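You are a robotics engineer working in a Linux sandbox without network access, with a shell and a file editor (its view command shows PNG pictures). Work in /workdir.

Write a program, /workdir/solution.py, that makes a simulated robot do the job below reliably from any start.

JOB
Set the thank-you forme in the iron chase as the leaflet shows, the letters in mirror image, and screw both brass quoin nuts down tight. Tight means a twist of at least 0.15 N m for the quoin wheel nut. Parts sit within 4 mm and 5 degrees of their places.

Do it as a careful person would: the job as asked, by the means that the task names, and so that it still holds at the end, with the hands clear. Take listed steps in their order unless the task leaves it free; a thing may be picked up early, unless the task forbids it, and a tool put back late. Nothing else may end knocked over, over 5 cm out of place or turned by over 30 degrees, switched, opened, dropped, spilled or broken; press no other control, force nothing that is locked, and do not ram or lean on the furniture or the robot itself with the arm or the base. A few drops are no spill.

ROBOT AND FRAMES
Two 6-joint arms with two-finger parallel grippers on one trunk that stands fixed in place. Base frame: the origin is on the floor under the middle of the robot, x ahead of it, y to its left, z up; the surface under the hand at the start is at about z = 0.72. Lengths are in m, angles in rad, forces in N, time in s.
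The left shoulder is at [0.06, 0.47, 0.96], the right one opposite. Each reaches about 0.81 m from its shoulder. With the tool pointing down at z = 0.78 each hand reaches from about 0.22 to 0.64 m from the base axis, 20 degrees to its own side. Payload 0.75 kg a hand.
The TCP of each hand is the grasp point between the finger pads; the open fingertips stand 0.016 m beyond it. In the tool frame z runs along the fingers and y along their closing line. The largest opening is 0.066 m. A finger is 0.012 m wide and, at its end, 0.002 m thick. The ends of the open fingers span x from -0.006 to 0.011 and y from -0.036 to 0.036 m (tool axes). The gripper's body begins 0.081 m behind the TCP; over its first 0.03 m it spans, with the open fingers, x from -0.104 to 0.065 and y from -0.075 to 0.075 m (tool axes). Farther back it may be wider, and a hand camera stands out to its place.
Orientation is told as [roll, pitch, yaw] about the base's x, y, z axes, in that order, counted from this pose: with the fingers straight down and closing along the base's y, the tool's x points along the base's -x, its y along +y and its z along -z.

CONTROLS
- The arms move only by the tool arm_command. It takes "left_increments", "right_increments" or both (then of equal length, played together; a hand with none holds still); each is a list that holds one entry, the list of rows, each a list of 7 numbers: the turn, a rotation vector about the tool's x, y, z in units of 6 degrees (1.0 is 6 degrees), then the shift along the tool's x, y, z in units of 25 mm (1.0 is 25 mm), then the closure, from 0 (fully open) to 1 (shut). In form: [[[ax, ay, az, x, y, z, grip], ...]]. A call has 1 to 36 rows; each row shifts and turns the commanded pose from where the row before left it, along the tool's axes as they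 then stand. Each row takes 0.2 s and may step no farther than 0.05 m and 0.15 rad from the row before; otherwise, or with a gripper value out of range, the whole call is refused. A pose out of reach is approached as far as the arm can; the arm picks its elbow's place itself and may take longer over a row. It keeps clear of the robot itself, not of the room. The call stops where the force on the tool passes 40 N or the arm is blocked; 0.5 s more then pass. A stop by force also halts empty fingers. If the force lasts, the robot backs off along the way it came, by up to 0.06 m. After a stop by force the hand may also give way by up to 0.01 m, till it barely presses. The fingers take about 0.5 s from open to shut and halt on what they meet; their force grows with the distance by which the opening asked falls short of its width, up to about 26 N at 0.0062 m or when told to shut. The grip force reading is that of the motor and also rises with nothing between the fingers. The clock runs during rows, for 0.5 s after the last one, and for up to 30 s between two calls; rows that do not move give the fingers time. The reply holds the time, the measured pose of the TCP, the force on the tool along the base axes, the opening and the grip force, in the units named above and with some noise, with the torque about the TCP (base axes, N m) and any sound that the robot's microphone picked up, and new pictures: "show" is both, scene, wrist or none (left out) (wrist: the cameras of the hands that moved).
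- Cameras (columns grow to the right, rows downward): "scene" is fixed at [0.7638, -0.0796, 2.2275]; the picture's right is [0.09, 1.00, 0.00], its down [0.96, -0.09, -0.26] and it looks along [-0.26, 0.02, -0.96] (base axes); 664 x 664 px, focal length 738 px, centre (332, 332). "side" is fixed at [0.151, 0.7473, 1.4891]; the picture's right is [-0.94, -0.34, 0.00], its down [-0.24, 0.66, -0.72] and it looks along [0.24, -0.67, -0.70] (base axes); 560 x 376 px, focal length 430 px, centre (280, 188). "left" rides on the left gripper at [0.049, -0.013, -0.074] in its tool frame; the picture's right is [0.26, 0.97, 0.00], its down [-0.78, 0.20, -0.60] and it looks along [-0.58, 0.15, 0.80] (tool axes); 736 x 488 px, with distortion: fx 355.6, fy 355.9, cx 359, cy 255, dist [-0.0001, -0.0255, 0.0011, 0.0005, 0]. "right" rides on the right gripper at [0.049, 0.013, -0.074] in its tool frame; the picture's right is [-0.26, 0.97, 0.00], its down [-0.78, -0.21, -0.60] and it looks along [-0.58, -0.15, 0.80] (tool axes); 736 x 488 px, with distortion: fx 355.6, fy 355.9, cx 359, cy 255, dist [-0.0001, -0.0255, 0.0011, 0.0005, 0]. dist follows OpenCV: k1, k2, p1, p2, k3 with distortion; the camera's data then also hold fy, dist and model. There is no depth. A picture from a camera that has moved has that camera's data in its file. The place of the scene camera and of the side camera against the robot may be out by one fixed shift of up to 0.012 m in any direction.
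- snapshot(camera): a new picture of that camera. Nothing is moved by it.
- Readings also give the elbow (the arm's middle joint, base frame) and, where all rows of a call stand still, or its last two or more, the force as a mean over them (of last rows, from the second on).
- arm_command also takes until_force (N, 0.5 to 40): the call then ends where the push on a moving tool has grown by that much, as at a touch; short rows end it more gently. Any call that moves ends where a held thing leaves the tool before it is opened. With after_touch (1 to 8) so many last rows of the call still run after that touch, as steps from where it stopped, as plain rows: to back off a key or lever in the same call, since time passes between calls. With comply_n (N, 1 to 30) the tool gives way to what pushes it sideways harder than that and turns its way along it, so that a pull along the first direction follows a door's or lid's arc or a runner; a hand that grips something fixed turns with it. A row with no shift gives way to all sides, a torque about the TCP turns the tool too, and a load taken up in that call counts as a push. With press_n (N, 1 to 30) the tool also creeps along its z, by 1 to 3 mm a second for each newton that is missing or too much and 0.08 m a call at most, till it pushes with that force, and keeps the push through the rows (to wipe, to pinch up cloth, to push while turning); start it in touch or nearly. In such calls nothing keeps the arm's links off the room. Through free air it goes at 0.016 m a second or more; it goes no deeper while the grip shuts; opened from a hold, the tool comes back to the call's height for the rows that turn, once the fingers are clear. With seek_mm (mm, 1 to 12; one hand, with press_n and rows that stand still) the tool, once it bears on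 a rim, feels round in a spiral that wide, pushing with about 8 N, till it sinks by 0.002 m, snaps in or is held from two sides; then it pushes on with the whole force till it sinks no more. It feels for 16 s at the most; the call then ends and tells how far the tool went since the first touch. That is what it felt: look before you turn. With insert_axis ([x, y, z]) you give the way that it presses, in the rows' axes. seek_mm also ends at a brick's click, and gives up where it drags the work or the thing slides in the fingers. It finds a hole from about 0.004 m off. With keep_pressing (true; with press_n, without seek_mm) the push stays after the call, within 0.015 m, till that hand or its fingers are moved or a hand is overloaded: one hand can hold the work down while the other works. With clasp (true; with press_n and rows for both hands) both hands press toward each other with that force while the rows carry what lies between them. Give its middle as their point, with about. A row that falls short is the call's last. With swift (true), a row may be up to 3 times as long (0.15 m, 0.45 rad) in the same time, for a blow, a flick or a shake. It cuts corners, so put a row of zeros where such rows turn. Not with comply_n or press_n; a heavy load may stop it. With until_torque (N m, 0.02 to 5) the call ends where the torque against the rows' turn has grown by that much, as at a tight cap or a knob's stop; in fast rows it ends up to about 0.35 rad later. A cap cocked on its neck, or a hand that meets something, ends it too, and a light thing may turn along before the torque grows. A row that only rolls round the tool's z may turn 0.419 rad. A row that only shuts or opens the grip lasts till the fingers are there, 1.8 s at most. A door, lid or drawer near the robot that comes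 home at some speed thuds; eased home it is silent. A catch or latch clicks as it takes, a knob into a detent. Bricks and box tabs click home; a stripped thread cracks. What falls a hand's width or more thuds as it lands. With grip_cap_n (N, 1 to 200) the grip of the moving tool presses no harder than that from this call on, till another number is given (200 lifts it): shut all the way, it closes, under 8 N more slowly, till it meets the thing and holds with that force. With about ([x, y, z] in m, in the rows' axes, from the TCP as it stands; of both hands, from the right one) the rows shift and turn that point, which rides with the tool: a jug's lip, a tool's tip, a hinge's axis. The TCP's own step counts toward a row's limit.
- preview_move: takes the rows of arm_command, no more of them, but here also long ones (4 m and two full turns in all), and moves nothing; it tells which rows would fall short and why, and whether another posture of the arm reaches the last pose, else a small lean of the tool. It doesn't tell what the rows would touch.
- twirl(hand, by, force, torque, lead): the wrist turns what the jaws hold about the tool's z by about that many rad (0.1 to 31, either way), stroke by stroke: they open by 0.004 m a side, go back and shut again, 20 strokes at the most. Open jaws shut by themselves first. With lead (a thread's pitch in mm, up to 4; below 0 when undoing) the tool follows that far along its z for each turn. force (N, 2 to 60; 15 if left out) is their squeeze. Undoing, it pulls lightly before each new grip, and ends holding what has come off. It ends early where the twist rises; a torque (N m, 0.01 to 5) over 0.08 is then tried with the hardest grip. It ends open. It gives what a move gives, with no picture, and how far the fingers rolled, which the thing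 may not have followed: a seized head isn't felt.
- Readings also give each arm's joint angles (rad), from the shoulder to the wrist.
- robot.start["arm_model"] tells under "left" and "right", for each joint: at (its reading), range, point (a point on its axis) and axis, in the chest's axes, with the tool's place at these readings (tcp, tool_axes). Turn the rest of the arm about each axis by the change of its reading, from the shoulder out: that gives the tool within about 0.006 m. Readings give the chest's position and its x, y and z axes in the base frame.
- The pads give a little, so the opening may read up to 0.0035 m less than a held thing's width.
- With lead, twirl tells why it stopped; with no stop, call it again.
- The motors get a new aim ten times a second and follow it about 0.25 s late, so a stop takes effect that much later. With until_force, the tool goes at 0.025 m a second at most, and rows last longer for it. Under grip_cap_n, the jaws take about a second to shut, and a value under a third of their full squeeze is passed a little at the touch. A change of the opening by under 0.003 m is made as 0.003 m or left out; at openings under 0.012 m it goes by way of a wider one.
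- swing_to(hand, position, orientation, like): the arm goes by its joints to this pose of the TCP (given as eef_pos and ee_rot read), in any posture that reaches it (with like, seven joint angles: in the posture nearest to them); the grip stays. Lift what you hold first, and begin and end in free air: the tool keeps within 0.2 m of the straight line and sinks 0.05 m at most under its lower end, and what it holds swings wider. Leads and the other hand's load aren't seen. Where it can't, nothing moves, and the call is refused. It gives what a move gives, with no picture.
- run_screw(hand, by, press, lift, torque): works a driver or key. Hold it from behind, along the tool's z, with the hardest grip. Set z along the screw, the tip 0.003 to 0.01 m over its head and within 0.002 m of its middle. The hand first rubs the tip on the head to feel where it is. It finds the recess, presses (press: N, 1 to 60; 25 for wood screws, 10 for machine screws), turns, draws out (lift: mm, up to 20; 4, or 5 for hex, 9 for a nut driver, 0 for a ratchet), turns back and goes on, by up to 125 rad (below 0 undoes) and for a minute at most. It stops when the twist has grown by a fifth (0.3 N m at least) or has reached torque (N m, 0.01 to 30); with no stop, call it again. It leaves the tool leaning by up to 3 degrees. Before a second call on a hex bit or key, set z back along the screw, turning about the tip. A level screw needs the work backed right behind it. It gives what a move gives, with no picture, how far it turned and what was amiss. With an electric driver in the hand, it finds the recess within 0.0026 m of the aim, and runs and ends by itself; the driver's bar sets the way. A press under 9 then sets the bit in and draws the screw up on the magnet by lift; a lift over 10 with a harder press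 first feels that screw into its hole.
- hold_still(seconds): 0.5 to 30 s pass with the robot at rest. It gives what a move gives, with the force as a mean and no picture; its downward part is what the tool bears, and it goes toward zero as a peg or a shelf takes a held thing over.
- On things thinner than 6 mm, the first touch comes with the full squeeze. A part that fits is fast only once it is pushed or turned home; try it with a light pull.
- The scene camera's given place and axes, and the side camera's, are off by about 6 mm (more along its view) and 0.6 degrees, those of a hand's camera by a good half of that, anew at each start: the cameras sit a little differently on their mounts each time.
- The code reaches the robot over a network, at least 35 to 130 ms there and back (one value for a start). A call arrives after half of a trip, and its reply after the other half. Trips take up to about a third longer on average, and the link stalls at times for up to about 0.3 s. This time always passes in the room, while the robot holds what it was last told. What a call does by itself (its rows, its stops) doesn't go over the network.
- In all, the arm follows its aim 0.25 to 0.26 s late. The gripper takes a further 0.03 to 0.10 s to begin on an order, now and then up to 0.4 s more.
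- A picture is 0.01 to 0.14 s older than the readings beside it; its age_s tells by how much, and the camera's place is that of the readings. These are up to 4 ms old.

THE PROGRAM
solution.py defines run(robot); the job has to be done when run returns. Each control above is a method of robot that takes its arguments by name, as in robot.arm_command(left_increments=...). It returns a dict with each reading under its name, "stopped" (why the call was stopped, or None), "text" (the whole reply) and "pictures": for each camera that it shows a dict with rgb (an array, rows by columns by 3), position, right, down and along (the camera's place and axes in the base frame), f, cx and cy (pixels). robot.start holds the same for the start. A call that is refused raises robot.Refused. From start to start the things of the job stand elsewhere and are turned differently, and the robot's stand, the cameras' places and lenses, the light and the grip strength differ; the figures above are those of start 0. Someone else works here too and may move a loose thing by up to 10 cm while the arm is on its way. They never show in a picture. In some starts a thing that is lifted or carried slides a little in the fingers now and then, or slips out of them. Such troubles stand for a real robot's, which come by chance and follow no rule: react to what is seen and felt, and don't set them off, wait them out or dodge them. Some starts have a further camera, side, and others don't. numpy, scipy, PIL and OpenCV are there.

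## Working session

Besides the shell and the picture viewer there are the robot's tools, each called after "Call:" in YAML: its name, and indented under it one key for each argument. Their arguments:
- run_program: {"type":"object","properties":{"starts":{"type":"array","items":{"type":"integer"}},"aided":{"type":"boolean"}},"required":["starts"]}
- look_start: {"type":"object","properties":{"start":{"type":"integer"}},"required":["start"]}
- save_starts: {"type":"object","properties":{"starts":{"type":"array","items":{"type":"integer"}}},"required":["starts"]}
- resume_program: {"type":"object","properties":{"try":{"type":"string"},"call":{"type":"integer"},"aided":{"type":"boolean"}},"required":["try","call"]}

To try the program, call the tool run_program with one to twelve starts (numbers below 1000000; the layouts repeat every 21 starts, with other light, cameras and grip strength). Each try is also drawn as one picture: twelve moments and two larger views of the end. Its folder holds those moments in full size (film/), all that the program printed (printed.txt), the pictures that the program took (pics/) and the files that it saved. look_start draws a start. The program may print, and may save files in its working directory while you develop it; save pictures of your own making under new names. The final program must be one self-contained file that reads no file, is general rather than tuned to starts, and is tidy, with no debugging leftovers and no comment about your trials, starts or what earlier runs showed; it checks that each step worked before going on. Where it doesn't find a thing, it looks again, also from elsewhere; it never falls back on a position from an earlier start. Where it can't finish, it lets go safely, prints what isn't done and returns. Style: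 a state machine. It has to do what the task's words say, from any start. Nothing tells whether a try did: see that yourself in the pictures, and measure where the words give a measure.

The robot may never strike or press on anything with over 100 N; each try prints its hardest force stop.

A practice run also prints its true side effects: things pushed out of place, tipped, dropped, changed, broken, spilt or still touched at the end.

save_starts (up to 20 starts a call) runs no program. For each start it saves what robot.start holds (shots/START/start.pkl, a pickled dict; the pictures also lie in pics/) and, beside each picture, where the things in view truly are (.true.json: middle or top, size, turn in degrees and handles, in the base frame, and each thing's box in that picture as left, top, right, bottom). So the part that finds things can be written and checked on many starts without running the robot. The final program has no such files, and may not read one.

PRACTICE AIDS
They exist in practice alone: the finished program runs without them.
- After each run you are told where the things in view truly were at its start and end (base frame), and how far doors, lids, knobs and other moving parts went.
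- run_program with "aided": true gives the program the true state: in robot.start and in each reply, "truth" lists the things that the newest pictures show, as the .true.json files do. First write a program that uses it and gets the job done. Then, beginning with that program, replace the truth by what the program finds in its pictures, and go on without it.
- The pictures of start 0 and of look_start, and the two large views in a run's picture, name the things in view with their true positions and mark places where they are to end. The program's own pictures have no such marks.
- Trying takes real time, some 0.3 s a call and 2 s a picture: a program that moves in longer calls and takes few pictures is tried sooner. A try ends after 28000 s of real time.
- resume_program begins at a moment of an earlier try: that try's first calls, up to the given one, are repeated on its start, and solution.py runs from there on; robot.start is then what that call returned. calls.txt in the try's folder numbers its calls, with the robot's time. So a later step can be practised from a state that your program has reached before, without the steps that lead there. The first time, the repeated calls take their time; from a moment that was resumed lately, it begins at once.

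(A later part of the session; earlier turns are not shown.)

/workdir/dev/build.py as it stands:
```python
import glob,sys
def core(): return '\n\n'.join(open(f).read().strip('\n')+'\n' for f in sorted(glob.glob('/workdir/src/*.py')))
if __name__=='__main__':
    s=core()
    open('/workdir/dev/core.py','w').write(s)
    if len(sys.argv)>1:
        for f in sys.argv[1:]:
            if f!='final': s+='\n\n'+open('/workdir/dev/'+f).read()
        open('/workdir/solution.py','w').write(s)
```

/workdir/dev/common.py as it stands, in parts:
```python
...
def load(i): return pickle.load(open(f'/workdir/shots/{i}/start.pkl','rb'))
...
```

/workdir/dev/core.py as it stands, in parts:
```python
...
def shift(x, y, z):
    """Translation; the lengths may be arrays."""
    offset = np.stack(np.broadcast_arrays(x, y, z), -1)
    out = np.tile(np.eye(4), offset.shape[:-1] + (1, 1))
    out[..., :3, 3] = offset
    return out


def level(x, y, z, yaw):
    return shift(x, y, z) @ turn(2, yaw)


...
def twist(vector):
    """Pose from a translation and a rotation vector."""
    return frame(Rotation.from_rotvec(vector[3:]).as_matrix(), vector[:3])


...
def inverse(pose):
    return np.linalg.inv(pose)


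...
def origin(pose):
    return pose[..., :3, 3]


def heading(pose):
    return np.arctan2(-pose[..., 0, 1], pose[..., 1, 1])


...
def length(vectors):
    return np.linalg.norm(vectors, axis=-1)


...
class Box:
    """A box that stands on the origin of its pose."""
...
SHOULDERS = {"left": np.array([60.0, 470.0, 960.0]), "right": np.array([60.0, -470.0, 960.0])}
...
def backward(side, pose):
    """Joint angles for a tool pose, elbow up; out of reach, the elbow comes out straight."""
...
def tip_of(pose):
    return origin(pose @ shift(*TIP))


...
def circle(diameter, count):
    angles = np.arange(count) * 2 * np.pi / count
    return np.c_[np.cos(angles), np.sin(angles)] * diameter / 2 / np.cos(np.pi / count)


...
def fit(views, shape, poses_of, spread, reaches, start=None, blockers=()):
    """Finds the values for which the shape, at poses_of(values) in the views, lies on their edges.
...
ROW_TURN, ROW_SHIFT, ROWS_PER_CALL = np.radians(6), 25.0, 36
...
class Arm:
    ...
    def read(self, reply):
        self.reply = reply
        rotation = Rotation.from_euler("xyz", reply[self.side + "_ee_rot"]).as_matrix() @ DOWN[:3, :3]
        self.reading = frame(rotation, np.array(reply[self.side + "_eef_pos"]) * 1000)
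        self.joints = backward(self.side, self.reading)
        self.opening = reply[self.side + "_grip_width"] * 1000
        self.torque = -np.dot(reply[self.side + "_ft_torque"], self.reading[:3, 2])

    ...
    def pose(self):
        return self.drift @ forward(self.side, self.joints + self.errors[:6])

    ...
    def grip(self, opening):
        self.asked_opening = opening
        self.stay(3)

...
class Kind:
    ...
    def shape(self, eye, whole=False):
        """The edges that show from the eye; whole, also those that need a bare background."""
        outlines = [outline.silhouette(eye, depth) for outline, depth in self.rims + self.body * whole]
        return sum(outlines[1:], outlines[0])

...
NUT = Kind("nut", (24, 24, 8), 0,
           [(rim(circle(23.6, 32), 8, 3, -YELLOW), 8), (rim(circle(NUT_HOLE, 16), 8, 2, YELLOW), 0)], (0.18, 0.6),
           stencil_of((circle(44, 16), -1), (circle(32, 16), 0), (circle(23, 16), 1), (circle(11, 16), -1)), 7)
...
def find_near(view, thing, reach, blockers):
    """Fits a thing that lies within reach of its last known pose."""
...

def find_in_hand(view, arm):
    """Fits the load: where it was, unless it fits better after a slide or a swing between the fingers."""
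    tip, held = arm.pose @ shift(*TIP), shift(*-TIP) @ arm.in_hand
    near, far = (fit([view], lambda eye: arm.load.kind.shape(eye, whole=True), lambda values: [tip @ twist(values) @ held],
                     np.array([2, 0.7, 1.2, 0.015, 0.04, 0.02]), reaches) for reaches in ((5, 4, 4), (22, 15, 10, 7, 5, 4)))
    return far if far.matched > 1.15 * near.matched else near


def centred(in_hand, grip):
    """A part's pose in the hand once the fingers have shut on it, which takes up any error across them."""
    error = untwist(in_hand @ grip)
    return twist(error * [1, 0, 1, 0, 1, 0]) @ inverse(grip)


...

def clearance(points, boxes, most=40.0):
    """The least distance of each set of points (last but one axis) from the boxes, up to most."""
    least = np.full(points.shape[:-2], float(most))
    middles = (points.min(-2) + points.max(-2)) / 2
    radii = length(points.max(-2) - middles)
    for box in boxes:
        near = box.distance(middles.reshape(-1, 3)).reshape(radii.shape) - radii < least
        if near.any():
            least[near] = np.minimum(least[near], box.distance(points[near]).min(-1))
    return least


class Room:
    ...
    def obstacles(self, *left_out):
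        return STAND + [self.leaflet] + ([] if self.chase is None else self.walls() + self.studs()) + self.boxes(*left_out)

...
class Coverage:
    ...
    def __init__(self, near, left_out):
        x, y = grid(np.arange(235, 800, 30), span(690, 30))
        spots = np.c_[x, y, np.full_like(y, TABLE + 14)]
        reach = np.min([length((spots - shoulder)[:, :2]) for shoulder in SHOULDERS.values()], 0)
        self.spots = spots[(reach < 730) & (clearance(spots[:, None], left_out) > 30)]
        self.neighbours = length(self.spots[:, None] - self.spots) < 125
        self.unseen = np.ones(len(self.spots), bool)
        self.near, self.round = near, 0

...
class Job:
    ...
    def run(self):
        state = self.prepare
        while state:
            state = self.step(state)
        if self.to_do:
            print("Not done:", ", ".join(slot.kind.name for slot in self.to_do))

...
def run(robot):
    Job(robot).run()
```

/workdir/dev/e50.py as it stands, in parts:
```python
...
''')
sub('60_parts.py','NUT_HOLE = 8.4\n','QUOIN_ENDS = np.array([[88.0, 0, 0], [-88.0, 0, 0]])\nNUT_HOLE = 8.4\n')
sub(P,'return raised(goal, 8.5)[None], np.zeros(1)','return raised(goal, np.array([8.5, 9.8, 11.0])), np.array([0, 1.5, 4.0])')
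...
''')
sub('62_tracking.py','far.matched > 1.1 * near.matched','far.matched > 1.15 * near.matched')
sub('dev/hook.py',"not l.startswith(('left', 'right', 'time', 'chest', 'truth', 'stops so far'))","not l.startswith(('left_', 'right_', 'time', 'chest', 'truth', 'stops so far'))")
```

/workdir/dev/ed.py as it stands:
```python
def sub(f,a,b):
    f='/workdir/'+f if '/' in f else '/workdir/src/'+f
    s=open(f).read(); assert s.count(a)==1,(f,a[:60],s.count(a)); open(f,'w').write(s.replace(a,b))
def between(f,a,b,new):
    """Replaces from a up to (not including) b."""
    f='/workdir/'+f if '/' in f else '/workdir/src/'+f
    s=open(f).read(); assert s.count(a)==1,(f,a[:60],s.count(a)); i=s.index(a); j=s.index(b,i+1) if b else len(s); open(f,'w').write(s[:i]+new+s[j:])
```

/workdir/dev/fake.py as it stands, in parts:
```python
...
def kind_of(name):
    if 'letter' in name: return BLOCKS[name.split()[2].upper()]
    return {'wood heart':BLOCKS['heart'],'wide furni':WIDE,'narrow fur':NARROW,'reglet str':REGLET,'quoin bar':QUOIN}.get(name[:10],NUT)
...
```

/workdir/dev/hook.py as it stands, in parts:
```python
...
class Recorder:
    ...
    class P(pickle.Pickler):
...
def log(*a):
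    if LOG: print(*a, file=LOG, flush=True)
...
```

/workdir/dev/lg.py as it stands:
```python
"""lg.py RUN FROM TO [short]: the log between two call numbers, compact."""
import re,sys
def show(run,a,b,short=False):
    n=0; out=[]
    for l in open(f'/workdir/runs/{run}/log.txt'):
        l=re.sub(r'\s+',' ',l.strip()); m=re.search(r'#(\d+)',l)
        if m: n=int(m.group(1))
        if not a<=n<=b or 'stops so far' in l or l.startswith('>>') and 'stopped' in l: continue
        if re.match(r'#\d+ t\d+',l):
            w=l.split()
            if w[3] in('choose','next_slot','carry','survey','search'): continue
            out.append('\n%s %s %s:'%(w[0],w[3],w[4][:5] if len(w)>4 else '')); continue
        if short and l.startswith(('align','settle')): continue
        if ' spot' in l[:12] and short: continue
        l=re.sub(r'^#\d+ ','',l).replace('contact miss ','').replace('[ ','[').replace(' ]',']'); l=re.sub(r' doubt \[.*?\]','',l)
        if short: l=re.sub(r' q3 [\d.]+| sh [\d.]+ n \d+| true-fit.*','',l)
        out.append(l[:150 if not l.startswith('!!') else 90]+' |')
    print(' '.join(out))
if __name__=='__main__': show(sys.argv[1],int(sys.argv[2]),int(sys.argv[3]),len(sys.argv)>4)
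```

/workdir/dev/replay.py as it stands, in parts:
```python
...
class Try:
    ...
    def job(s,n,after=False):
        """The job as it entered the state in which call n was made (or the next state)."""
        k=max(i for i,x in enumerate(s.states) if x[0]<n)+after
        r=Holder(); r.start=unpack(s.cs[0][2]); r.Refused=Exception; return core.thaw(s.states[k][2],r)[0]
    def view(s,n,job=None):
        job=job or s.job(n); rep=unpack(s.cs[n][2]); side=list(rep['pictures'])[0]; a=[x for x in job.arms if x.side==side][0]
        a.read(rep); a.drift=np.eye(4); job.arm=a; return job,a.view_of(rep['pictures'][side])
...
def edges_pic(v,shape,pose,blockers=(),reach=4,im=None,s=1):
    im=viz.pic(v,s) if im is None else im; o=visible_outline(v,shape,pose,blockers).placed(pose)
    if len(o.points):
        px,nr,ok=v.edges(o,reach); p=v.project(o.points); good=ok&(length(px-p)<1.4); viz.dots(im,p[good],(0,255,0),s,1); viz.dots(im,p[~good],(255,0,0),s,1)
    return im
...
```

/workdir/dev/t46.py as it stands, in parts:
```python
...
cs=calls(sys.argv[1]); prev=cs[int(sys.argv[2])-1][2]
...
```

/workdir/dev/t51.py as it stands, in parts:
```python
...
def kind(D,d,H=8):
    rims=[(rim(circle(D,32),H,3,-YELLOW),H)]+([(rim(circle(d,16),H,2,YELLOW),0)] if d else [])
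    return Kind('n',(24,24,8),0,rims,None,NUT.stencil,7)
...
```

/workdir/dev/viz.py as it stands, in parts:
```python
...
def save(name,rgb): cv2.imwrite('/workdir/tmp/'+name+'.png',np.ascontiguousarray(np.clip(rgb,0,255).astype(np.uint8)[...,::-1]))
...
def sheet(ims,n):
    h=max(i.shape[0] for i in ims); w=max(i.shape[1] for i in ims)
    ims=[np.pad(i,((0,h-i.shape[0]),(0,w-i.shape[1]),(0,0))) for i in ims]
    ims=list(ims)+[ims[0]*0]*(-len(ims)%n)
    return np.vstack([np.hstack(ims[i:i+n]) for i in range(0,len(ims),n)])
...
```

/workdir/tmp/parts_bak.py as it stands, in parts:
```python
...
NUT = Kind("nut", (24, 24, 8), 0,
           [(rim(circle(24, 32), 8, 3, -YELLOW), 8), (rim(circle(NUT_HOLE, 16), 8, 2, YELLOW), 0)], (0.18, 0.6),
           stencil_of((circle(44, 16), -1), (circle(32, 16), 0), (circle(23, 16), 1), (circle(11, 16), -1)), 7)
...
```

```bash
cd /workdir/dev; grep -a "!!" ../runs/017_start2/log.txt | head -8 | cut -c1-120; python lg.py 017_start2 745 850 | cut -c1-900
```

```text
!! #201 set_down: the part does not get down to the bed
!! #602 set_down: the part does not get down to the bed
!! #610 set_down: the part does not get down to the bed
!! #813 grasp: stopped in row 6 (right hand): the held thing left the tool; the commanded pose is now the measured one
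!! #815 recover: the wide furniture is not where it was
!! #1007 start_nut: the nut does not take the thread
!! #1022 start_nut: the nut does not take the thread
!! #1724 screw: the nut does not go down
spot hea:0.87 nut:0.86 | 
#745 grasp heart: plan left tilt 6 tip [-0. -0.4 8.] w 42 staged 247.0 20.0 720.0 -67.5d | near heart sh 0.97 n 39 moved [0.2 -0.7 0. 0. 0. -0.4] true-fit [2.5 1.8] z-0.0 0.4d | settle 1.2 -> 1.2 in 0 | [0.5 -1. 0.1] F [-12.4 5.4 4.] tq -0.00 op 54.0 q3 0.90 | settle 1.1 -> 1.1 in 0 | in hand sh 0.93 n 79 [0. 0.2 -0. -0.3 0.4 -0.3] open 41.0 true-fit [2.5 1.3] z-0.0 0.3d | in hand sh 0.93 n 79 [0. 0.2 -0. -0.2 0.4 -0.3] open 41.0 true-fit [3. 1.4] z-0.1 0.3d | 
#756 stage heart: in hand sh 0.94 n 80 [0. 0. 0. -0.1 0.1 0.] open 41.0 true-fit [4. 1.5] z1.4 0.4d | [1.1 -0.7 0.4] F [-1.9 5. 2.7] tq -0.02 op 41.0 q3 1.46 | 
#760 inspect heart: spot hea:0.91 | 
#763 grasp heart: plan right tilt 6 tip [-0. -0.4 8.] w 42 gap [9. 3.] 454.0 -122.8 726.0 -0.2d | near heart sh 1.00 n 40 moved [-0.8 0.4 -0.1 0. -0. -0.4] true-fit [3.4 0.6] z0.1 -0.2d | settle 0.5 -> 0.5 in 0 | [-0.2 -1.2 -0.9] F [-2.9 -8.8 3.6] tq -0.06 op 54.0 q3 1.14 | settle 1.6 -> 1.6 in 0 | in hand sh 0.94 n 82 [0.2 -0.2 0.6 0.2 0.3 -0.1] open 41.0 true-fit [4.1 -0.2] z0.6 -0.1d | in hand sh 0.93 n 81 [0.2 -0.3 0.6 0.3 0.4 -0.] open 41.0 true-fit [3.7 0.5] z0.5 -0.2d | 
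#777 set_down heart: in hand sh 0.89 n 77 [-0. 0. 0. 0.1 0. 0.1] open 41.0 true-fit [4.1 1.2] z0.6 0.5d | align [-0.3 0.3 -0.] | settle 0.4 -> 0.4 in 0 | [0.3 -0.3 0.5] F [-7.8 -8. 4.1] tq -0.03 op 41.0 q3 1.14 | 
#782 nudge heart: align [0.1 -0.2 -0.2] | near heart sh 0.97 n 39 moved [0.4 0.8 -0.1 0. -0. 0.6] true-fit [3.3 1.2] z0.1 -0.3d | push axis 0 gaps [8.4 2.6] right tilt 7 open 0 stroke 17.4 | settle 1.1 -> 1.1 in 0 | [1.2 0. 1.2] F [-5.9 -7. 4.5] tq 0.00 op 0.0 q3 1.49 | [-3.9 1.9 -0.4] F [-10.9 -8.6 4.2] tq 0.03 op 0.0 q3 1.43 | [-0.3 0.9 0.3] F [9.2 9.2 -5.7] tq -0.06 op 0.0 q3 1.47 | 
#791 nudge heart: align [0. 0. -0.1] | near heart sh 0.97 n 39 moved [8.6 0.1 -0. 0. 0. -0.4] true-fit [3.7 1.1] z0.1 0.1d | near heart sh 0.97 n 39 moved [0.2 0.2 -0. 0. 0. -0.4] true-fit [3.7 1.1] z0.1 0.1d | push axis 1 gaps [-0.3 2.3] right tilt 9 open 16 stroke 12.3 | settle 1.4 -> 1.4 in 0 | [1. -0.2 1.7] F [-5.6 -4.6 3.5] tq 0.03 op 16.0 q3 1.49 | [3.1 -4.8 1.3] F [-7.8 -8.1 3.7] tq -0.04 op 16.0 q3 1.45 | [0.8 0.4 0.5] F [10.1 8. -5.4] tq 0.09 op 16.0 q3 1.48 | 
#800 nudge heart: align [-0.1 0.2 -0.] | near heart sh 1.00 n 40 moved [-0.3 2.6 -0.1 0. 0. -0.] true-fit [4. 0.5] z0.2 0.2d | near heart sh 1.00 n 40 moved [-0.3 0.2 -0.1 0. 0. -0.] true-fit [4. 0.5] z0.2 0.2d | 
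#802 inspect wide: spot wid:0.93 quo:0.82 nar:0.67 | 
#805 grasp wide: plan right tilt 0 tip [-64. 0. 5.] w 27 gap [3.1 21.] 425.6 -82.7 726.0 89.8d | near wide furniture sh 1.00 n 45 moved [0.3 0.3 -0.1 -0. -0. 0.] true-fit [4.4 -0.] z0.1 0.2d | settle 1.4 -> 1.4 in 0 | [-0.3 -0.4 1.] F [-4. -0.7 4.7] tq -0.03 op 38.7 q3 2.50 | settle 1.1 -> 1.1 in 0 | in hand sh 1.00 n 32 [-0.1 -0. 0.5 -0. -0.4 -0.2] open 25.9 true-fit [4.1 0.1] z1.0 0.3d | !! #813 grasp: stopped in row 6 (right hand): the held thing left the tool; the commanded  | 
#813 recover wide: !! #815 recover: the wide furniture is not where it was | 
#815 recover wide: 
#818 review wide: align [0.2 0.2 0.1] | near narrow furniture sh 0.67 n 8 moved [0. 2.6 0. -0. 0. 1.7] true-fit [3.3 -1.9] z0.6 -1.5d | near narrow furniture sh 0.83 n 10 moved [0.3 1.4 0. -0. 0. 0.7] true-fit [3.2 -0.5] z-0.0 -0.5d | near wide furniture sh 1.00 n 41 moved [0.2 -0. 0. 0. 0. -0.] true-fit [4.2 -1.2] z0.0 0.2d | near wide furniture sh 1.00 n 41 moved [2.3 -0.1 0. 0. 0. -0.] true-fit [4.2 -1.2] z-0.0 0.2d | near K sh 0.95 n 80 moved [-0.1 0.1 -0. -0. 0. -0.1] true-fit [3.2 1.1] z0.1 -0.1d | near K sh 0.95 n 80 moved [0.4 0.3 -0. -0. 0. 0.3] true-fit [3.2 1.2] z0.0 -0.1d | near N sh 0.94 n 96 moved [0. 0. 0. 0. 0. 0.1] true-fit [3.4 0.9] z-0.0 0.1d | near N sh 0.94 n 96 moved [0.4 0.1 0. 0. 0. 0.1] true-fit [3.4 0.9] z-0.0 0.1d | near A sh 0.91 n 69 moved [0. 0.1 -0. -0. -0. 0.1] true-fit [3.6 1.1] z0.2 0.3d | near A sh 0.91 n 69 moved [0.2 -0.2 -0. -0. -0. -0.1] true-fit [3
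#821 nudge narro: align [-0. -0.1 0.] | near narrow furniture sh 1.00 n 9 moved [0.1 9.6 -0. 0. 0. -0.1] true-fit [3.2 -8.9] z0.6 0.3d | align [-0.1 -0.6 -0.1] | near narrow furniture sh 0.90 n 61 moved [0.1 0. -0.1 0. 0. 0.1] true-fit [3.2 0.6] z0.7 0.1d | 
#826 nudge regle: align [-0.3 0.2 0.] | near reglet sh 1.00 n 26 moved [-0.9 0.7 -0. 0. 0. -0.1] true-fit [6.5 1.] z0.6 0.4d | push axis 0 gaps [2.8 0.2] NONE | spot wid:0.97 nar:0.84 quo:0.83 | 
#831 inspect wide: spot wid:0.95 quo:0.81 nar:0.79 | 
#834 grasp wide: plan right tilt 0 tip [-64. 0. 5.] w 27 gap [3.1 21.] 425.6 -82.7 726.0 89.8d | near wide furniture sh 1.00 n 44 moved [0.3 0.1 -0.1 -0. -0. -0.1] true-fit [4.7 0.5] z0.1 -0.1d | settle 0.5 -> 0.5 in 0 | [-0.5 -0.3 0.1] F [-4.9 -1.3 4.4] tq -0.09 op 38.7 q3 2.49 | settle 0.7 -> 0.7 in 0 | in hand sh 1.00 n 32 [0.3 -0. 0.6 0.1 -0.6 -0.7] open 26.0 true-fit [4.4 0.2] z1.4 0.4d | in hand sh 1.00 n 32 [0.2 -0.1 0.8 0.1 -0.2 -0.7] open 26.0 true-fit [4.9 0.1] z1.3 0.6d | 
#845 set_down wide: in hand sh 1.00 n 32 [-0.2 -0.1 0. 0. 0.4 0.2] open 26.0 true-fit [2.9 1.] z0.6 0.6d | align [-0.2 0.2 -0.] | settle 2.9 -> 0.9 in 1 | [0.9 1. -0.2] F [-6.3 -4.3 3.3] tq -0.03 op 26.0 q3 1.47 |
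```

```bash
cd /workdir/dev; python lg.py 017_start2 186 215 | cut -c1-700;  python lg.py 017_start2 585 640 | cut -c1-600; export OMP_NUM_THREADS=1 OPENBLAS_NUM_THREADS=1; cat > t59.py <<'E'
from replay import *
from core import *
T=Try('017_start2'); ims=[]
for n in range(195,203):
    if isinstance(T.cs[n][2],dict) and T.cs[n][2].get('pictures'): ims.append(viz.pic(T.view(n)[1])); print(n)
for n in list(range(596,611))+[819,820]:
    if isinstance(T.cs[n][2],dict) and T.cs[n][2].get('pictures'): ims.append(viz.pic(T.view(n)[1])); print(n)
viz.save('a',viz.sheet(ims[:4],2))
E
python t59.py
```

```text
near K sh 0.89 n 77 moved [0.4 -1.3 0.2 -0. -0. -0.3] true-fit [1.1 1.9] z-0.2 0.2d | settle 3.2 -> 0.8 in 1 | [1.8 -0.2 1.] F [-5.1 1.9 4.2] tq 0.01 op 54.0 q3 1.63 | settle 2.1 -> 2.0 in 2 | in hand sh 0.69 n 81 [-0.1 0.1 -1.2 -0.2 -0.4 -0.3] open 41.0 true-fit [2.1 1.9] z-1.4 0.0d | in hand sh 0.63 n 74 [-0.1 0.1 -1.2 -0.1 -0.3 -0.2] open 41.0 true-fit [2.4 1.2] z-1.4 -0.0d | delivery gap [16. 2.9] 501.4 -6.4 726.0 -0.2d | 
#197 set_down K: in hand sh 0.67 n 78 [1.1 0. 2.8 -0.3 -2.7 0.1] open 41.0 true-fit [3.9 2.4] z-1.2 0.4d | align [-0.1 0.5 -0.1] | settle 1.4 -> 1.4 in 0 | [6. -4.2 19.5] F [-12.8 11.2 3.1] tq -0.02 op 41.0 q3 0.51 | [7.4 -5.7 25.] F [0.2 0.2 2.1] tq -0.04 op 41.0 q3 0.49 | !! #201 set_down: the part does not get down to the bed | 
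#201 recover K: delivery gap [27. 2.9] 490.4 -6.4 726.0 -0.2d | 
#205 set_down K: in hand sh 0.70 n 81 [-0.1 -0. 0.2 -0.2 -0.1 -0.1] open 41.0 true-fit [3.4 1.7] z-0.2 0.2d | align [0.1 0. 0.] | settle 1.3 -> 1.3 in 0 | [1.5 -0.7 0.7] F [-4. 3.7 2.5] tq -0.02 op 41.0 q3 0.65 | 
#210 nudge K: align [0.2 0.3 -0.5] | near K sh 0.91 n 79 moved [-0.3 0.8 -0. -0. 0. -0.1] true-fit [3.3 1.3] z0.0 0.1d | push axis 0 gaps [25.7 3.] left tilt 18 open 0 stroke 34.7 | settle 0.6 -> 0.6 in 0 | [-0. -1.3 0.2] F [-6. 6.2 4.7] tq 0.08 op 0.0 q3 0.96 |
near O sh 0.82 n 72 moved [0.1 -0.4 -0.1 0. 0. -0.5] true-fit [3. 1.8] z0.1 0.4d | settle 2.5 -> 1.5 in 1 | [1.2 -0.6 0.1] F [-6.4 5.5 3.8] tq -0.04 op 54.0 q3 1.32 | settle 1.3 -> 1.3 in 0 | in hand sh 0.67 n 84 [-0.6 0.2 -0.1 -0.3 0.4 -0.3] open 41.0 true-fit [3.7 1.5] z-0.5 -0.0d | in hand sh 0.69 n 86 [-0.6 0.1 -0.2 -0.2 0.2 -0.2] open 41.0 true-fit [3.2 1.6] z-0.1 0.1d | delivery gap [12. 3.] 451.2 -65.3 726.0 -0.2d | 
#596 set_down O: in hand sh 0.66 n 83 [-0. 0. 0. -0.2 -0.1 -0.1] open 41.0 true-fit [3.9 1.9] z-0.2 0.0d | align [-0. 0.1 -0.] | settle 1.6 -> 0.7 in 2 | [1.7 -2.4 3.8] F [-7.2 8.2 4.3] tq -0.02 op 41.0 q3 0.75 | [2.2 -3. 4.8] F [8.4 -8.9 7.3] tq 0.01 op 41.0 q3 0.76 | !! #602 set_down: the part does not get down to the bed | 
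#602 recover O: 
#606 set_down O: in hand sh 0.41 n 49 [2.3 -2.7 -1.9 1.9 -3.9 0.] open 41.0 true-fit [6.7 -1.] z-3.6 1.1d | align [-0.1 0.1 -0.1] | settle 0.7 -> 0.7 in 0 | [0.9 -0.8 3.3] F [-9.9 11. 5.8] tq -0.05 op 41.0 q3 0.76 | [2.3 -1.8 4.8] F [-8.3 8.1 4.5] tq 0.05 op 41.0 q3 0.76 | !! #610 set_down: the part does not get down to the bed | 
#610 recover O: delivery staged 279.0 0.0 720.0 -0.0d | 
#614 stage O: in hand sh 0.83 n 102 [1.9 0. 2.6 -0.1 1.2 0.] open 41.0 true-fit [3.6 1.2] z0.4 0.0d | [0.4 -0.2 0.5] F [-2.3 2.8 3.3] tq -0.04 op 41.0 q3 1.79 | 
#618 review O: align [0.4 -0. 0.2] | near narrow furniture sh 0.58 n 7 moved [0. 1.1 -0. -0. -0. 0.1] true-fit [3.2 -0.5] z0.6 0.1d | near narrow furniture sh 0.58 n 7 moved [0.4 1. -0. -0. -0. 0.1] true-fit [3.1 -0.1] z0.0 0.1d | near wide furniture sh 0.93 n 42 moved [1.3 -0.3 -0. -0. 0. -0.1] true-fit [4. -1.] z0.6 0.2d | near wide furniture sh 0.95 n 42 moved [2.1 -0.1 -0. 0. 0. -0.] true-fit [4.2 -0.9] z0.0 0.2d | near K sh 0.93 n 78 moved [0.2 0. -0. -0. 0. 0.4] true-fit [3.1 1.2] z0.1 -0.2d | near K sh 0.93 n 78 moved [0.5 0.2 -0. -0. 0. 0.4] true-fit [3.1 1.2] z0.0 -0.2d | near N sh 0.
#622 nudge narro: align [-0.3 -0. 0.1] | near narrow furniture sh 0.79 n 11 moved [-0.3 11.9 -0. -0. 0. 2.2] true-fit [3.5 -11.3] z0.6 -2.1d | align [-0.4 -0.3 -0.1] | near narrow furniture sh 0.87 n 60 moved [-0.1 -0.1 -0. 0. 0. -0.] true-fit [3.3 0.7] z0.6 0.2d | 
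#627 nudge regle: align [0. 0.1 0.] | near reglet sh 0.96 n 26 moved [-0.8 1.9 -0. -0. -0. -1.4] true-fit [6.5 1.] z0.5 0.3d | push axis 0 gaps [2.8 1.1] right tilt 14 open 0 stroke 11.8 | settle 1.0 -> 1.0 in 0 | [1.9 1.6 1.3] F [2.4 2.1 3.2] tq -0.03 op 0.0 q3 1.09 | [-2.1 0.7 -0.5] F [-11.8 -12.4 3.6] tq 0.01 op 0.0 q3 1.03 | [0.2 -0. 0.9] F [11.4 12. -5.1] tq -0.07 op 0.0 q3 1.08 | 
#635 nudge regle: align [-0.5 0.1 -0.2] | near reglet sh 0.98 n 62 moved [0.3 -2.9 -0.1 -0. -0. 0.3] true-fit [3.6 0.7] z0.6 -0.0d | near reglet sh 0.98 n 62 moved [0.3 -0.1 -0.1 -0. -0. 0.3] true-fit [3.6 0.7] z0.6 -0.0d | 
#637 inspect O:
195
198
597
607
```

View /workdir/tmp/a.png

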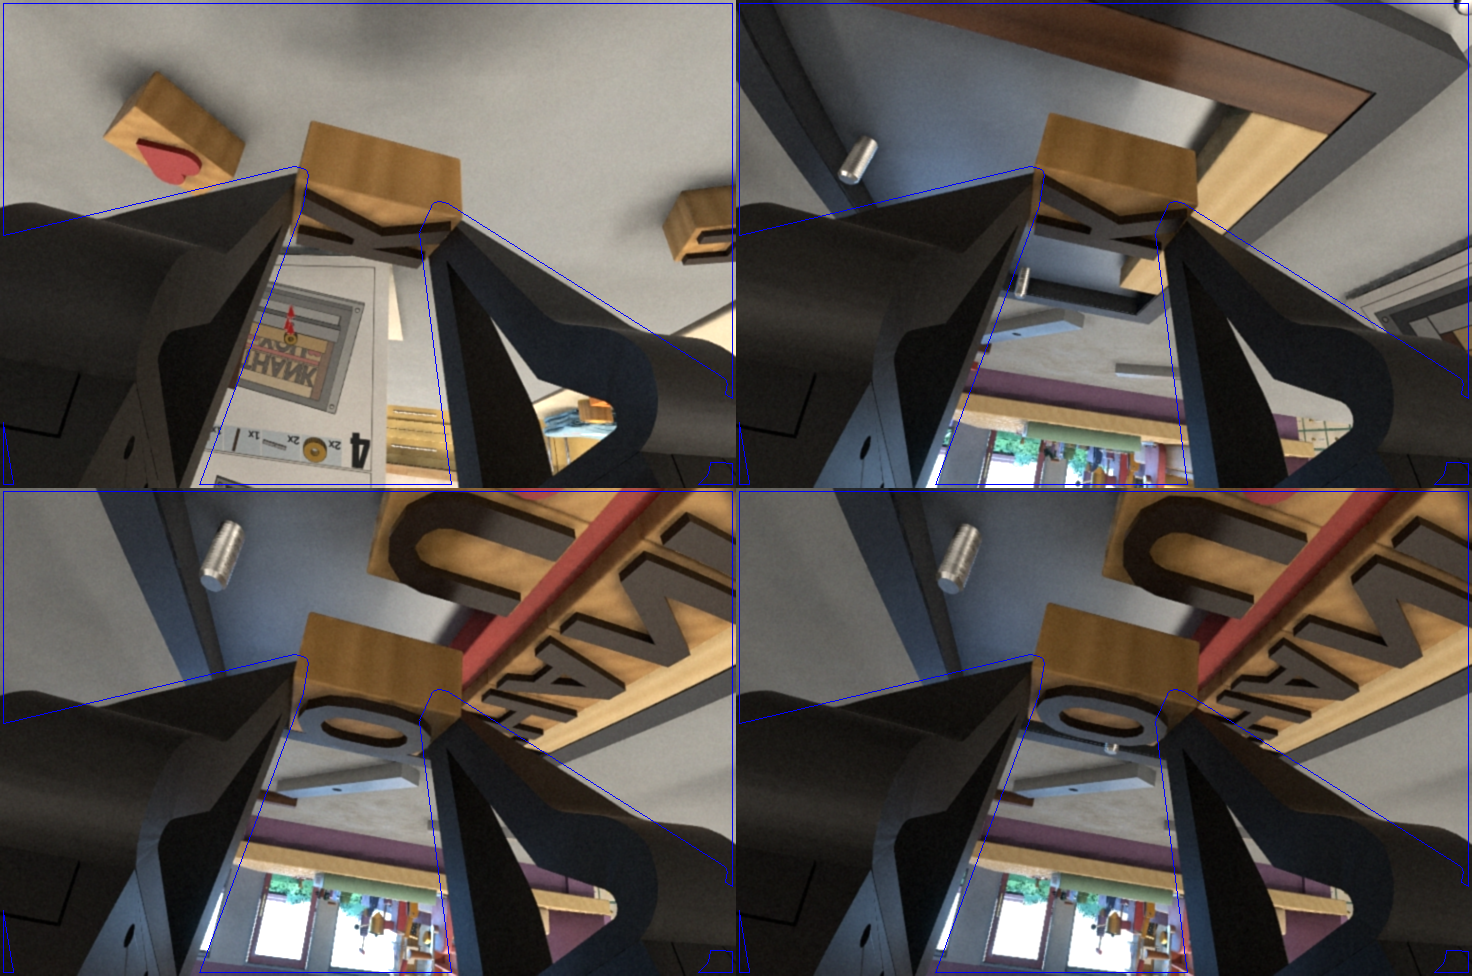

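```bash
cd /workdir/dev; export OMP_NUM_THREADS=1 OPENBLAS_NUM_THREADS=1; cat t46.py; cat > t60.py <<'E'
from replay import *
from core import *
np.set_printoptions(precision=3,suppress=True,linewidth=200)
T=Try('017_start2')
for a,b in ((197,203),(596,603)):
    j=T.job(a+1); arm=[x for x in j.arms if x.load][0]; aim=arm.aim
    print('target',tip_of(j.plan.target@inverse(arm.in_hand)),'tilt',np.degrees(np.arccos(-(j.plan.target@inverse(arm.in_hand))[2,2])))
    for n in range(a+1,b):
        name,k,r=T.cs[n]
        if name=='arm_command':
            rows=k[arm.side+'_increments'][0]
            for row in rows: aim=aim@twist(np.r_[np.array(row[3:6])*25,np.array(row[:3])*ROW_TURN])
        arm.read(r); print(n,name,len(rows),'aim',backward(arm.side,aim),'q',arm.joints,'tip',tip_of(arm.pose).round(1),r[arm.side+'_contact_force'],[l for l in r['text'].split('\n') if not l.startswith(('left','right','time','chest','truth'))])
E
python t60.py
```

```text
"""t46.py RUN FROM TO: calls in detail."""
from replay import *
from core import *
cs=calls(sys.argv[1]); prev=cs[int(sys.argv[2])-1][2]
for i in range(int(sys.argv[2]),int(sys.argv[3])):
    n,a,r=cs[i]
    if not isinstance(r,dict): print(i,n,r); continue
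    side=a.get('hand') or ('left' if 'left_increments' in a else 'right')
    rows=np.array(a.get(side+'_increments',[[[0]*7]])[0])
    R=Rotation.from_euler('xyz',r[side+'_ee_rot']).as_matrix()@DOWN[:3,:3]
    if 'until_torque' in a or n=='twirl' or rows[0,6]==1:
        print(i,n[:5],len(rows),'turn',np.round(rows[:,:3].sum(0)*ROW_TURN,2).tolist(),'first',(rows[0,:3]*ROW_TURN*1000).round(),'dt %.1f'%(r['time_s']-prev['time_s']),'dq6 %.3f'%(r[side+'_joint angles'][6]-prev[side+'_joint angles'][6]),'dp',(np.array(r[side+'_eef_pos'])-prev[side+'_eef_pos'])*1000,'Ft',R.T@r[side+'_contact_force'],'tq %.2f'%-(R.T@r[side+'_ft_torque'])[2],'op %.1f'%(r[side+'_grip_width']*1000),r[side+'_gripper_force'],(r['stopped'] or '')[:16])
    prev=r
target [501.26  -11.418 734.709] tilt 25.346625873744834
198 arm_command 1 aim [-0.725  1.12   0.636 -0.374  1.06   0.953] q [-0.726  1.148  0.639 -0.373  1.064  0.954] tip [501.  -13.1 769.2] [4.4, -4.5, -1.9] []
199 arm_command 3 aim [-0.738  1.204  0.504 -0.312  1.147  0.891] q [-0.735  1.212  0.52  -0.315  1.146  0.895] tip [502.3 -11.  762.3] [-4.2, 4.6, 2.8] []
200 arm_command 9 aim [-0.737  1.22   0.496 -0.325  1.106  0.914] q [-0.736  1.228  0.511 -0.317  1.106  0.909] tip [507.4 -16.  756.9] [-12.8, 11.2, 3.1] []
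201 arm_command 2 aim [-0.737  1.22   0.494 -0.326  1.109  0.915] q [-0.737  1.23   0.494 -0.317  1.114  0.907] tip [508.8 -17.6 760.9] [0.2, 0.2, 2.1] []
202 arm_command 4 aim [-0.736  1.163  0.477 -0.312  1.137  0.893] q [-0.737  1.202  0.496 -0.307  1.132  0.894] tip [510.2 -17.5 777.1] [2.3, -1.3, -5.2] []
target [451.028 -68.771 734.26 ] tilt 31.955126726938577
597 arm_command 1 aim [-0.83   1.074  0.773 -0.478  0.874  0.944] q [-0.83   1.101  0.778 -0.472  0.879  0.944] tip [450.9 -69.4 767.5] [1.5, -1.1, -2.1] []
598 arm_command 3 aim [-0.826  1.11   0.758 -0.483  0.863  0.956] q [-0.83   1.12   0.768 -0.472  0.868  0.945] tip [452.1 -69.9 759.6] [-9.4, 10.0, 2.5] []
599 arm_command 2 aim [-0.825  1.072  0.774 -0.485  0.873  0.958] q [-0.829  1.12   0.774 -0.48   0.878  0.956] tip [448.9 -68.4 757.4] [14.6, -15.6, -6.6] []
600 arm_command 2 aim [-0.828  1.071  0.775 -0.478  0.864  0.955] q [-0.829  1.109  0.79  -0.475  0.858  0.955] tip [451.2 -68.2 759.3] [14.4, -14.4, -6.2] []
601 arm_command 9 aim [-0.828  1.16   0.746 -0.499  0.833  0.981] q [-0.828  1.167  0.752 -0.497  0.837  0.978] tip [452.7 -71.2 737.6] [-7.2, 8.2, 4.3] []
602 arm_command 2 aim [-0.828  1.163  0.758 -0.494  0.832  0.982] q [-0.827  1.166  0.759 -0.505  0.827  0.982] tip [453.2 -71.7 737.1] [8.4, -8.9, 7.3] []
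```

```bash
cd /workdir/dev; export OMP_NUM_THREADS=1 OPENBLAS_NUM_THREADS=1; python - <<'E'
from ed import *
between('70_room.py','STAND = ','\n\n\ndef clearance','''STAND = [Box(shift(-23, 0, 764), (400, 1400, 74))] + [Box(shift(x, y, 830), (150, 150, 190))
                                                    for x, y, _ in SHOULDERS.values()]''')
sub('85_survey.py','np.arange(235, 800, 30)','np.arange(205, 800, 30)')
sub('60_parts.py','circle(23.6, 32)','circle(24, 32)')
between('62_tracking.py','def find_in_hand','def centred','''def find_in_hand(view, arm, standing=False):
    """Fits the load. While it stands, its height is known; in the air it may have slid down or been pushed about."""
    tip = level(*tip_of(arm.pose), heading(arm.pose))
    held = inverse(tip) @ arm.pose @ arm.in_hand

    def fitted(spread, reaches, sunk=0.0):
        return fit([view], lambda eye: arm.load.kind.shape(eye, whole=True), lambda values: [tip @ twist(values) @ held],
                   np.array(spread), reaches, np.array([0, 0, -sunk, 0, 0, 0]))

    if standing:
        near = fitted([1.5, 0.5, 0.3, 0.005, 0.005, 0.015], (8, 5, 4, 4))
    else:
        near = max((fitted([0.2, 0.3, 1.5, 0.005, 0.03, 0.008], (5, 4, 4), sunk) for sunk in (0, 2.5, 5)),
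                   key=lambda found: found.matched)
    far = fitted([2, 0.7, 1.5, 0.015, 0.04, 0.02], (22, 15, 10, 7, 5, 4))
    return far if far.matched > 1.15 * near.matched else near


''')
E
python build.py; cat > t61.py <<'E'
from replay import *
from core import *
import re
from multiprocessing import Pool
def true_of(T,n,P,kind):
    c=[t for t in T.cs[n][2].get('truth') or [] if length(np.array(t['centre'][:2])*1000-origin(P)[:2])<12 and kind_of(t['name']) is kind]
    return None if not c else np.array(c[0]['centre'])*1000-origin(P@shift(0,0,kind.size[2]/2))
def one(run):
    T=Try(run); L=open(f'/workdir/runs/{run}/log.txt').read(); out=[]
    for m in re.finditer(r'#(\d+) near[^\n]*\n(?:[^\n]*(?:settle|contact|>>)[^\n]*\n)*\s+#(\d+) in hand[^\n]*\n(?:[^\n]*>>[^\n]*\n)*\s+#(\d+) in hand[^\n]*\n(?:[^\n]*(?:carry|deliv|>>|set_down|stage|seat_q|start_nut)[^\n]*\n)*\s+#(\d+) in hand',L):
        ns=[int(x) for x in m.groups()]; j=T.job(ns[0]); j2=T.job(ns[0],True); j3=T.job(ns[3],True); plan=j2.plan; j,v=T.view(ns[0],j); t=j.thing; t.pose=plan.pose
        f=find_near(v,t,7,j.room.obstacles(t)); arm=j.arm; arm.read(T.cs[ns[1]-1][2]); arm.load=t; arm.in_hand=centred(inverse(arm.pose)@f.pose@plan.rock,plan.grip); row=[]; H=[arm.in_hand]
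        for k,n in enumerate(ns[1:]):
            j,v=T.view(n,j); r=find_in_hand(v,arm,k==0)
            if r.share>.5 and r.matched>15: arm.in_hand=inverse(arm.pose)@r.pose
            row.append(r); H.append(arm.in_hand)
        old=[a for a in j3.arms if a.side==arm.side][0].in_hand
        F=level(0,0,0,heading(arm.pose))[:3,:3].T
        e=[true_of(T,ns[3],arm.pose@h,t.kind) for h in (H[0],H[1],H[3],old)]; e0=true_of(T,ns[0],f.pose,t.kind)
        out.append((run,ns[3],t.kind.name,np.degrees(np.arccos(-plan.grip[2,2])),[r.share for r in row],[r.values for r in row],None if any(x is None for x in e) else e,F@origin(arm.pose@H[3]-arm.pose@old)))
    return out
R=sum(Pool(2).map(one,['017_start%d'%k for k in (0,1,2,4,6,8,9,10,11,12,13,19)]),[]); pickle.dump(R,open('/workdir/tmp/inhand.pkl','wb')); print(len(R))
np.set_printoptions(precision=2)
E_=np.array([r[6] for r in R if r[6] is not None]); print('z err: prior, standing, new, old: mean',E_[:,:,2].mean(0),'std',E_[:,:,2].std(0),'median abs',np.median(np.abs(E_[:,:,2]-np.median(E_[:,:,2],0)),0))
S=np.array([r[4] for r in R]); print('share pct',np.percentile(S,[0,2,10,50],axis=0))
np.set_printoptions(precision=1)
for r in R:
    if r[2]=='nut' or np.abs(r[7]).max()>1.5 or min(r[4])<.52: print(r[0][9:],r[1],r[2][:5],round(r[3]),np.round(r[4],2).tolist(),*[v[:3] for v in r[5]],'new-old',r[7],'' if r[6] is None else np.array(r[6])[:,2])
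E
python t61.py
```

```text
190
z err: prior, standing, new, old: mean [-0.41  0.2   0.9   0.9 ] std [2.59 2.54 1.19 1.19] median abs [0.56 0.44 0.4  0.41]
share pct [[0.29 0.56 0.44]
 [0.6  0.61 0.59]
 [0.75 0.72 0.72]
 [0.91 0.92 0.91]]
0 165 nut 19 [0.6, 0.6, 1.0] [ 0.4  0.1 -0.2] [ 0.  -0.1  0.1] [-0.   0.   0.2] new-old [ 0.8  0.1 -0.8] 
0 241 nut 19 [1.0, 1.0, 0.88] [-0.1  0.   0.3] [-0.1 -0.   0.2] [ 0.   0.  -0.1] new-old [ 0.8  0.2 -0.8] 
1 166 nut 19 [0.95, 1.0, 1.0] [1.4 0.2 0.5] [-0.1 -0.   0.1] [-0.1 -0.   0. ] new-old [ 1.4  0.3 -1.3] 
1 209 nut 19 [1.0, 1.0, 0.82] [0.1 0.1 0.1] [-0.  0.  0.] [ 0. -0.  0.] new-old [ 0.6  0.1 -0.6] 
2 993 nut 19 [1.0, 1.0, 0.69] [-0.1  0.1  0.4] [-0.1 -0.   0.1] [-0.1 -0.  -3.5] new-old [ 3.   0.6 -2.8] 
6 256 N 38 [0.51, 0.61, 0.74] [ 1.  -0.1 -0.9] [ 0.1  0.  -0.1] [ 0.1  0.  -0.2] new-old [-0.3 -0.1  0.1] [-0.9 -0.   0.3  0.4]
6 959 nut 13 [1.0, 1.0, 0.82] [ 0.3 -0.1 -0.3] [ 0.1  0.  -0.2] [ 0.  0. -0.] new-old [ 0.1  0.  -0.2] 
6 985 nut 13 [1.0, 1.0, 0.74] [-0.1 -0.1 -0.3] [ 0.1  0.  -0.2] [-0.  0.  0.] new-old [ 0.4  0.1 -0.5] 
6 1081 nut 13 [1.0, 1.0, 0.81] [ 1.3 -0.   0.2] [-0.  0.  0.] [0.  0.  0.1] new-old [ 0.7 -0.1 -0.8] 
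8 114 narro 0 [1.0, 0.9, 0.97] [ 1.3 -0.5 -1.5] [0.  0.1 0.4] [ 3.  -0.4 -0.9] new-old [ 1.5 -0.3 -0.6] [0.4 1.9 2.4 1.8]
8 366 H 32 [0.75, 0.72, 0.44] [ 3.6  0.1 -2.6] [ 0.  0. -0.] [-0.1  0.1 -2. ] new-old [ 0.1  0.  -0.1] [-3.5 -1.6 -1.6 -1.6]
9 481 regle 25 [1.0, 1.0, 1.0] [ 1.   0.1 -0.5] [ 0.2 -0.1 -0.4] [ 0.1 -0.1 -0.1] new-old [ 1.8 -0.  -0. ] [-0.4  0.   0.5  0.5]
9 809 narro 0 [0.9, 0.91, 0.52] [-0.4 -0.1 -0.4] [ 0.1 -0.1 -0.3] [ 0.  -0.2  0.6] new-old [-0.7 -0.2  1.3] [0.4 0.9 2.5 3.7]
9 903 nut 13 [0.97, 1.0, 0.84] [0.4 0.1 0.4] [-0.1 -0.   0.1] [-0.   0.   0.1] new-old [ 0.9  0.2 -1. ] 
10 987 nut 0 [0.89, 1.0, 1.0] [-0.4 -0.2 -0.5] [ 0.2  0.1 -0.7] [ 0.2  0.1 -0.3] new-old [ 0.1  0.1 -0.3] 
10 1007 nut 0 [1.0, 1.0, 0.78] [ 0.2 -0.2  0. ] [ 0.1 -0.  -0.2] [ 0. -0. -0.] new-old [ 0.3 -0.1 -0.7] 
11 848 nut 25 [0.59, 0.59, 1.0] [-0.1  0.1  0.4] [-0.   0.   0.1] [-0.1 -0.   0.4] new-old [ 1.7  0.3 -1.3] 
11 1067 nut 38 [0.98, 1.0, 1.0] [-0.4 -0.   0.6] [-0.1 -0.   0.1] [-0. -0.  0.] new-old [ 1.7  0.2 -0.8] 
12 169 nut 0 [1.0, 0.95, 0.89] [0.1 0.2 0.3] [-0.  -0.   0.1] [-0. -0. -0.] new-old [ 0.7  0.2 -1.3] 
12 380 nut 38 [0.88, 1.0, 1.0] [-0.7  0.1  0.9] [-0.1  0.   0.1] [-0.  -0.1 -0. ] new-old [ 1.8  0.3 -0.9] 
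13 115 narro 0 [0.98, 0.98, 1.0] [-1.1  0.6 -0.5] [ 0.  -0.2 -1.4] [0.  0.  0.2] new-old [-1.7  0.1  0.1] [-4.3 -3.8 -2.6 -2.5]
13 457 regle 19 [1.0, 1.0, 1.0] [ 3.1 -0.2 -2.5] [ 0.1 -0.  -0.2] [ 0.  -0.1 -0.1] new-old [ 4.2 -0.2 -0.7] [-1.9  0.5  0.7 -0. ]
13 714 heart 32 [0.29, 0.95, 0.95] [ 0.2 -1.3 -0.1] [-0.  -0.6 -2.9] [ 0.   0.2 -0.1] new-old [ 0.  -0.2 -0. ] [-4.4 -4.4 -1.4 -1.4]
13 978 nut 0 [1.0, 1.0, 0.89] [ 0.   0.1 -0.3] [ 0.1  0.  -0.4] [ 0.2  0.  -0.5] new-old [ 0.2  0.1 -0.5] 
13 1133 nut 38 [0.97, 1.0, 0.97] [-0.5 -0.2 -0.2] [ 0. -0.  0.] [ 0.  -0.  -0.1] new-old [-0.1  0.   0. ] 
19 178 nut 13 [1.0, 1.0, 0.97] [ 0.3 -0.  -0. ] [ 0.1 -0.  -0. ] [ 0.2  0.1 -0.2] new-old [ 0.1  0.  -0.2] 
```

```bash
cd /workdir/dev; export OMP_NUM_THREADS=1 OPENBLAS_NUM_THREADS=1; python - <<'E'
from ed import *
sub('62_tracking.py','''    far = fitted([2, 0.7, 1.5, 0.015, 0.04, 0.02], (22, 15, 10, 7, 5, 4))
''','''    far = max((fitted([2, 0.7, 1.5, 0.015, 0.04, 0.02], reaches, sunk)
               for reaches, sunk in (((22, 15, 10, 7, 5, 4), 0), ((8, 5, 4, 4), 3))), key=lambda found: found.matched)
''')
s=open('t61.py').read()
s=s.replace("            row.append(r);","            if (run[9:],ns[3]) in (('2',993),('13',714),('8',366),('9',809)): viz.save('ih%s_%d'%(run[9:],k),edges_pic(v,lambda e:t.kind.shape(e,True),r.pose)[40:340,170:570])\n            row.append(r);")
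s=s.replace("r[2]=='nut' or ","")+"\nviz.save('a',viz.sheet([cv2.imread('/workdir/tmp/ih%s_%d.png'%(a,k))[...,::-1] for k in range(3) for a in (2,13,8,9)],4))"
open('t61.py','w').write(s)
E
python build.py; python t61.py
```

```text
190
z err: prior, standing, new, old: mean [-0.41  0.22  0.94  0.9 ] std [2.59 2.55 1.24 1.19] median abs [0.56 0.46 0.41 0.41]
share pct [[0.31 0.56 0.44]
 [0.6  0.61 0.59]
 [0.75 0.72 0.72]
 [0.92 0.92 0.91]]
2 993 nut 19 [1.0, 1.0, 0.69] [-0.1  0.1  0.4] [-0.1 -0.   0.1] [-0.1 -0.  -3.5] new-old [ 3.   0.6 -2.8] 
6 256 N 38 [0.51, 0.61, 0.74] [ 1.  -0.1 -0.9] [ 0.1  0.  -0.1] [ 0.1  0.  -0.2] new-old [-0.3 -0.1  0.1] [-0.9 -0.   0.3  0.4]
8 114 narro 0 [1.0, 0.9, 0.97] [ 1.3 -0.5 -1.5] [0.  0.1 0.4] [ 3.  -0.4 -0.9] new-old [ 1.5 -0.3 -0.6] [0.4 1.9 2.4 1.8]
8 366 H 32 [0.75, 0.72, 0.44] [ 3.6  0.1 -2.6] [ 0.  0. -0.] [-0.1  0.1 -2. ] new-old [ 0.1  0.  -0.1] [-3.5 -1.6 -1.6 -1.6]
9 481 regle 25 [1.0, 1.0, 1.0] [ 1.   0.1 -0.5] [ 0.2 -0.1 -0.4] [ 0.1 -0.1 -0.1] new-old [ 1.8 -0.  -0. ] [-0.4  0.   0.5  0.5]
9 809 narro 0 [0.9, 0.91, 0.52] [-0.4 -0.1 -0.4] [ 0.1 -0.1 -0.3] [ 0.  -0.2  0.6] new-old [-0.7 -0.2  1.3] [0.4 0.9 2.5 3.7]
11 112 narro 6 [1.0, 0.93, 0.95] [ 2.6 -0.3 -1.8] [ 0.2 -0.5 -2.2] [0.3 0.5 1.9] new-old [ 2.3  0.1 -1.1] [1.4 3.1 3.3 2.2]
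11 131 narro 0 [1.0, 0.83, 0.96] [ 0.3  1.1 -3.4] [ 0.   0.1 -0.4] [ 0.   0.3 -0.8] new-old [ 0.5  1.5 -4.2] [0.6 4.  5.2 1. ]
11 848 nut 25 [0.59, 0.59, 1.0] [-0.1  0.1  0.4] [-0.   0.   0.1] [-0.1 -0.   0.4] new-old [ 1.7  0.3 -1.3] 
11 1067 nut 38 [0.98, 1.0, 1.0] [-0.4 -0.   0.6] [-0.1 -0.   0.1] [-0. -0.  0.] new-old [ 1.7  0.2 -0.8] 
12 380 nut 38 [0.88, 1.0, 1.0] [-0.7  0.1  0.9] [-0.1  0.   0.1] [-0.  -0.1 -0. ] new-old [ 1.8  0.3 -0.9] 
13 115 narro 0 [0.98, 0.98, 1.0] [-1.1  0.6 -0.5] [ 0.  -0.2 -1.4] [0.  0.  0.2] new-old [-1.7  0.1  0.1] [-4.3 -3.8 -2.6 -2.5]
13 457 regle 19 [1.0, 1.0, 1.0] [ 3.1 -0.2 -2.5] [ 0.1 -0.  -0.2] [ 0.  -0.1 -0.1] new-old [ 4.2 -0.2 -0.7] [-1.9  0.5  0.7 -0. ]
13 714 heart 32 [0.31, 0.95, 0.95] [ 1.  -1.1 -3.6] [-0.  -0.6 -2.9] [ 0.   0.2 -0.1] new-old [ 0.  -0.2 -0. ] [-4.4 -4.4 -1.4 -1.4]
```

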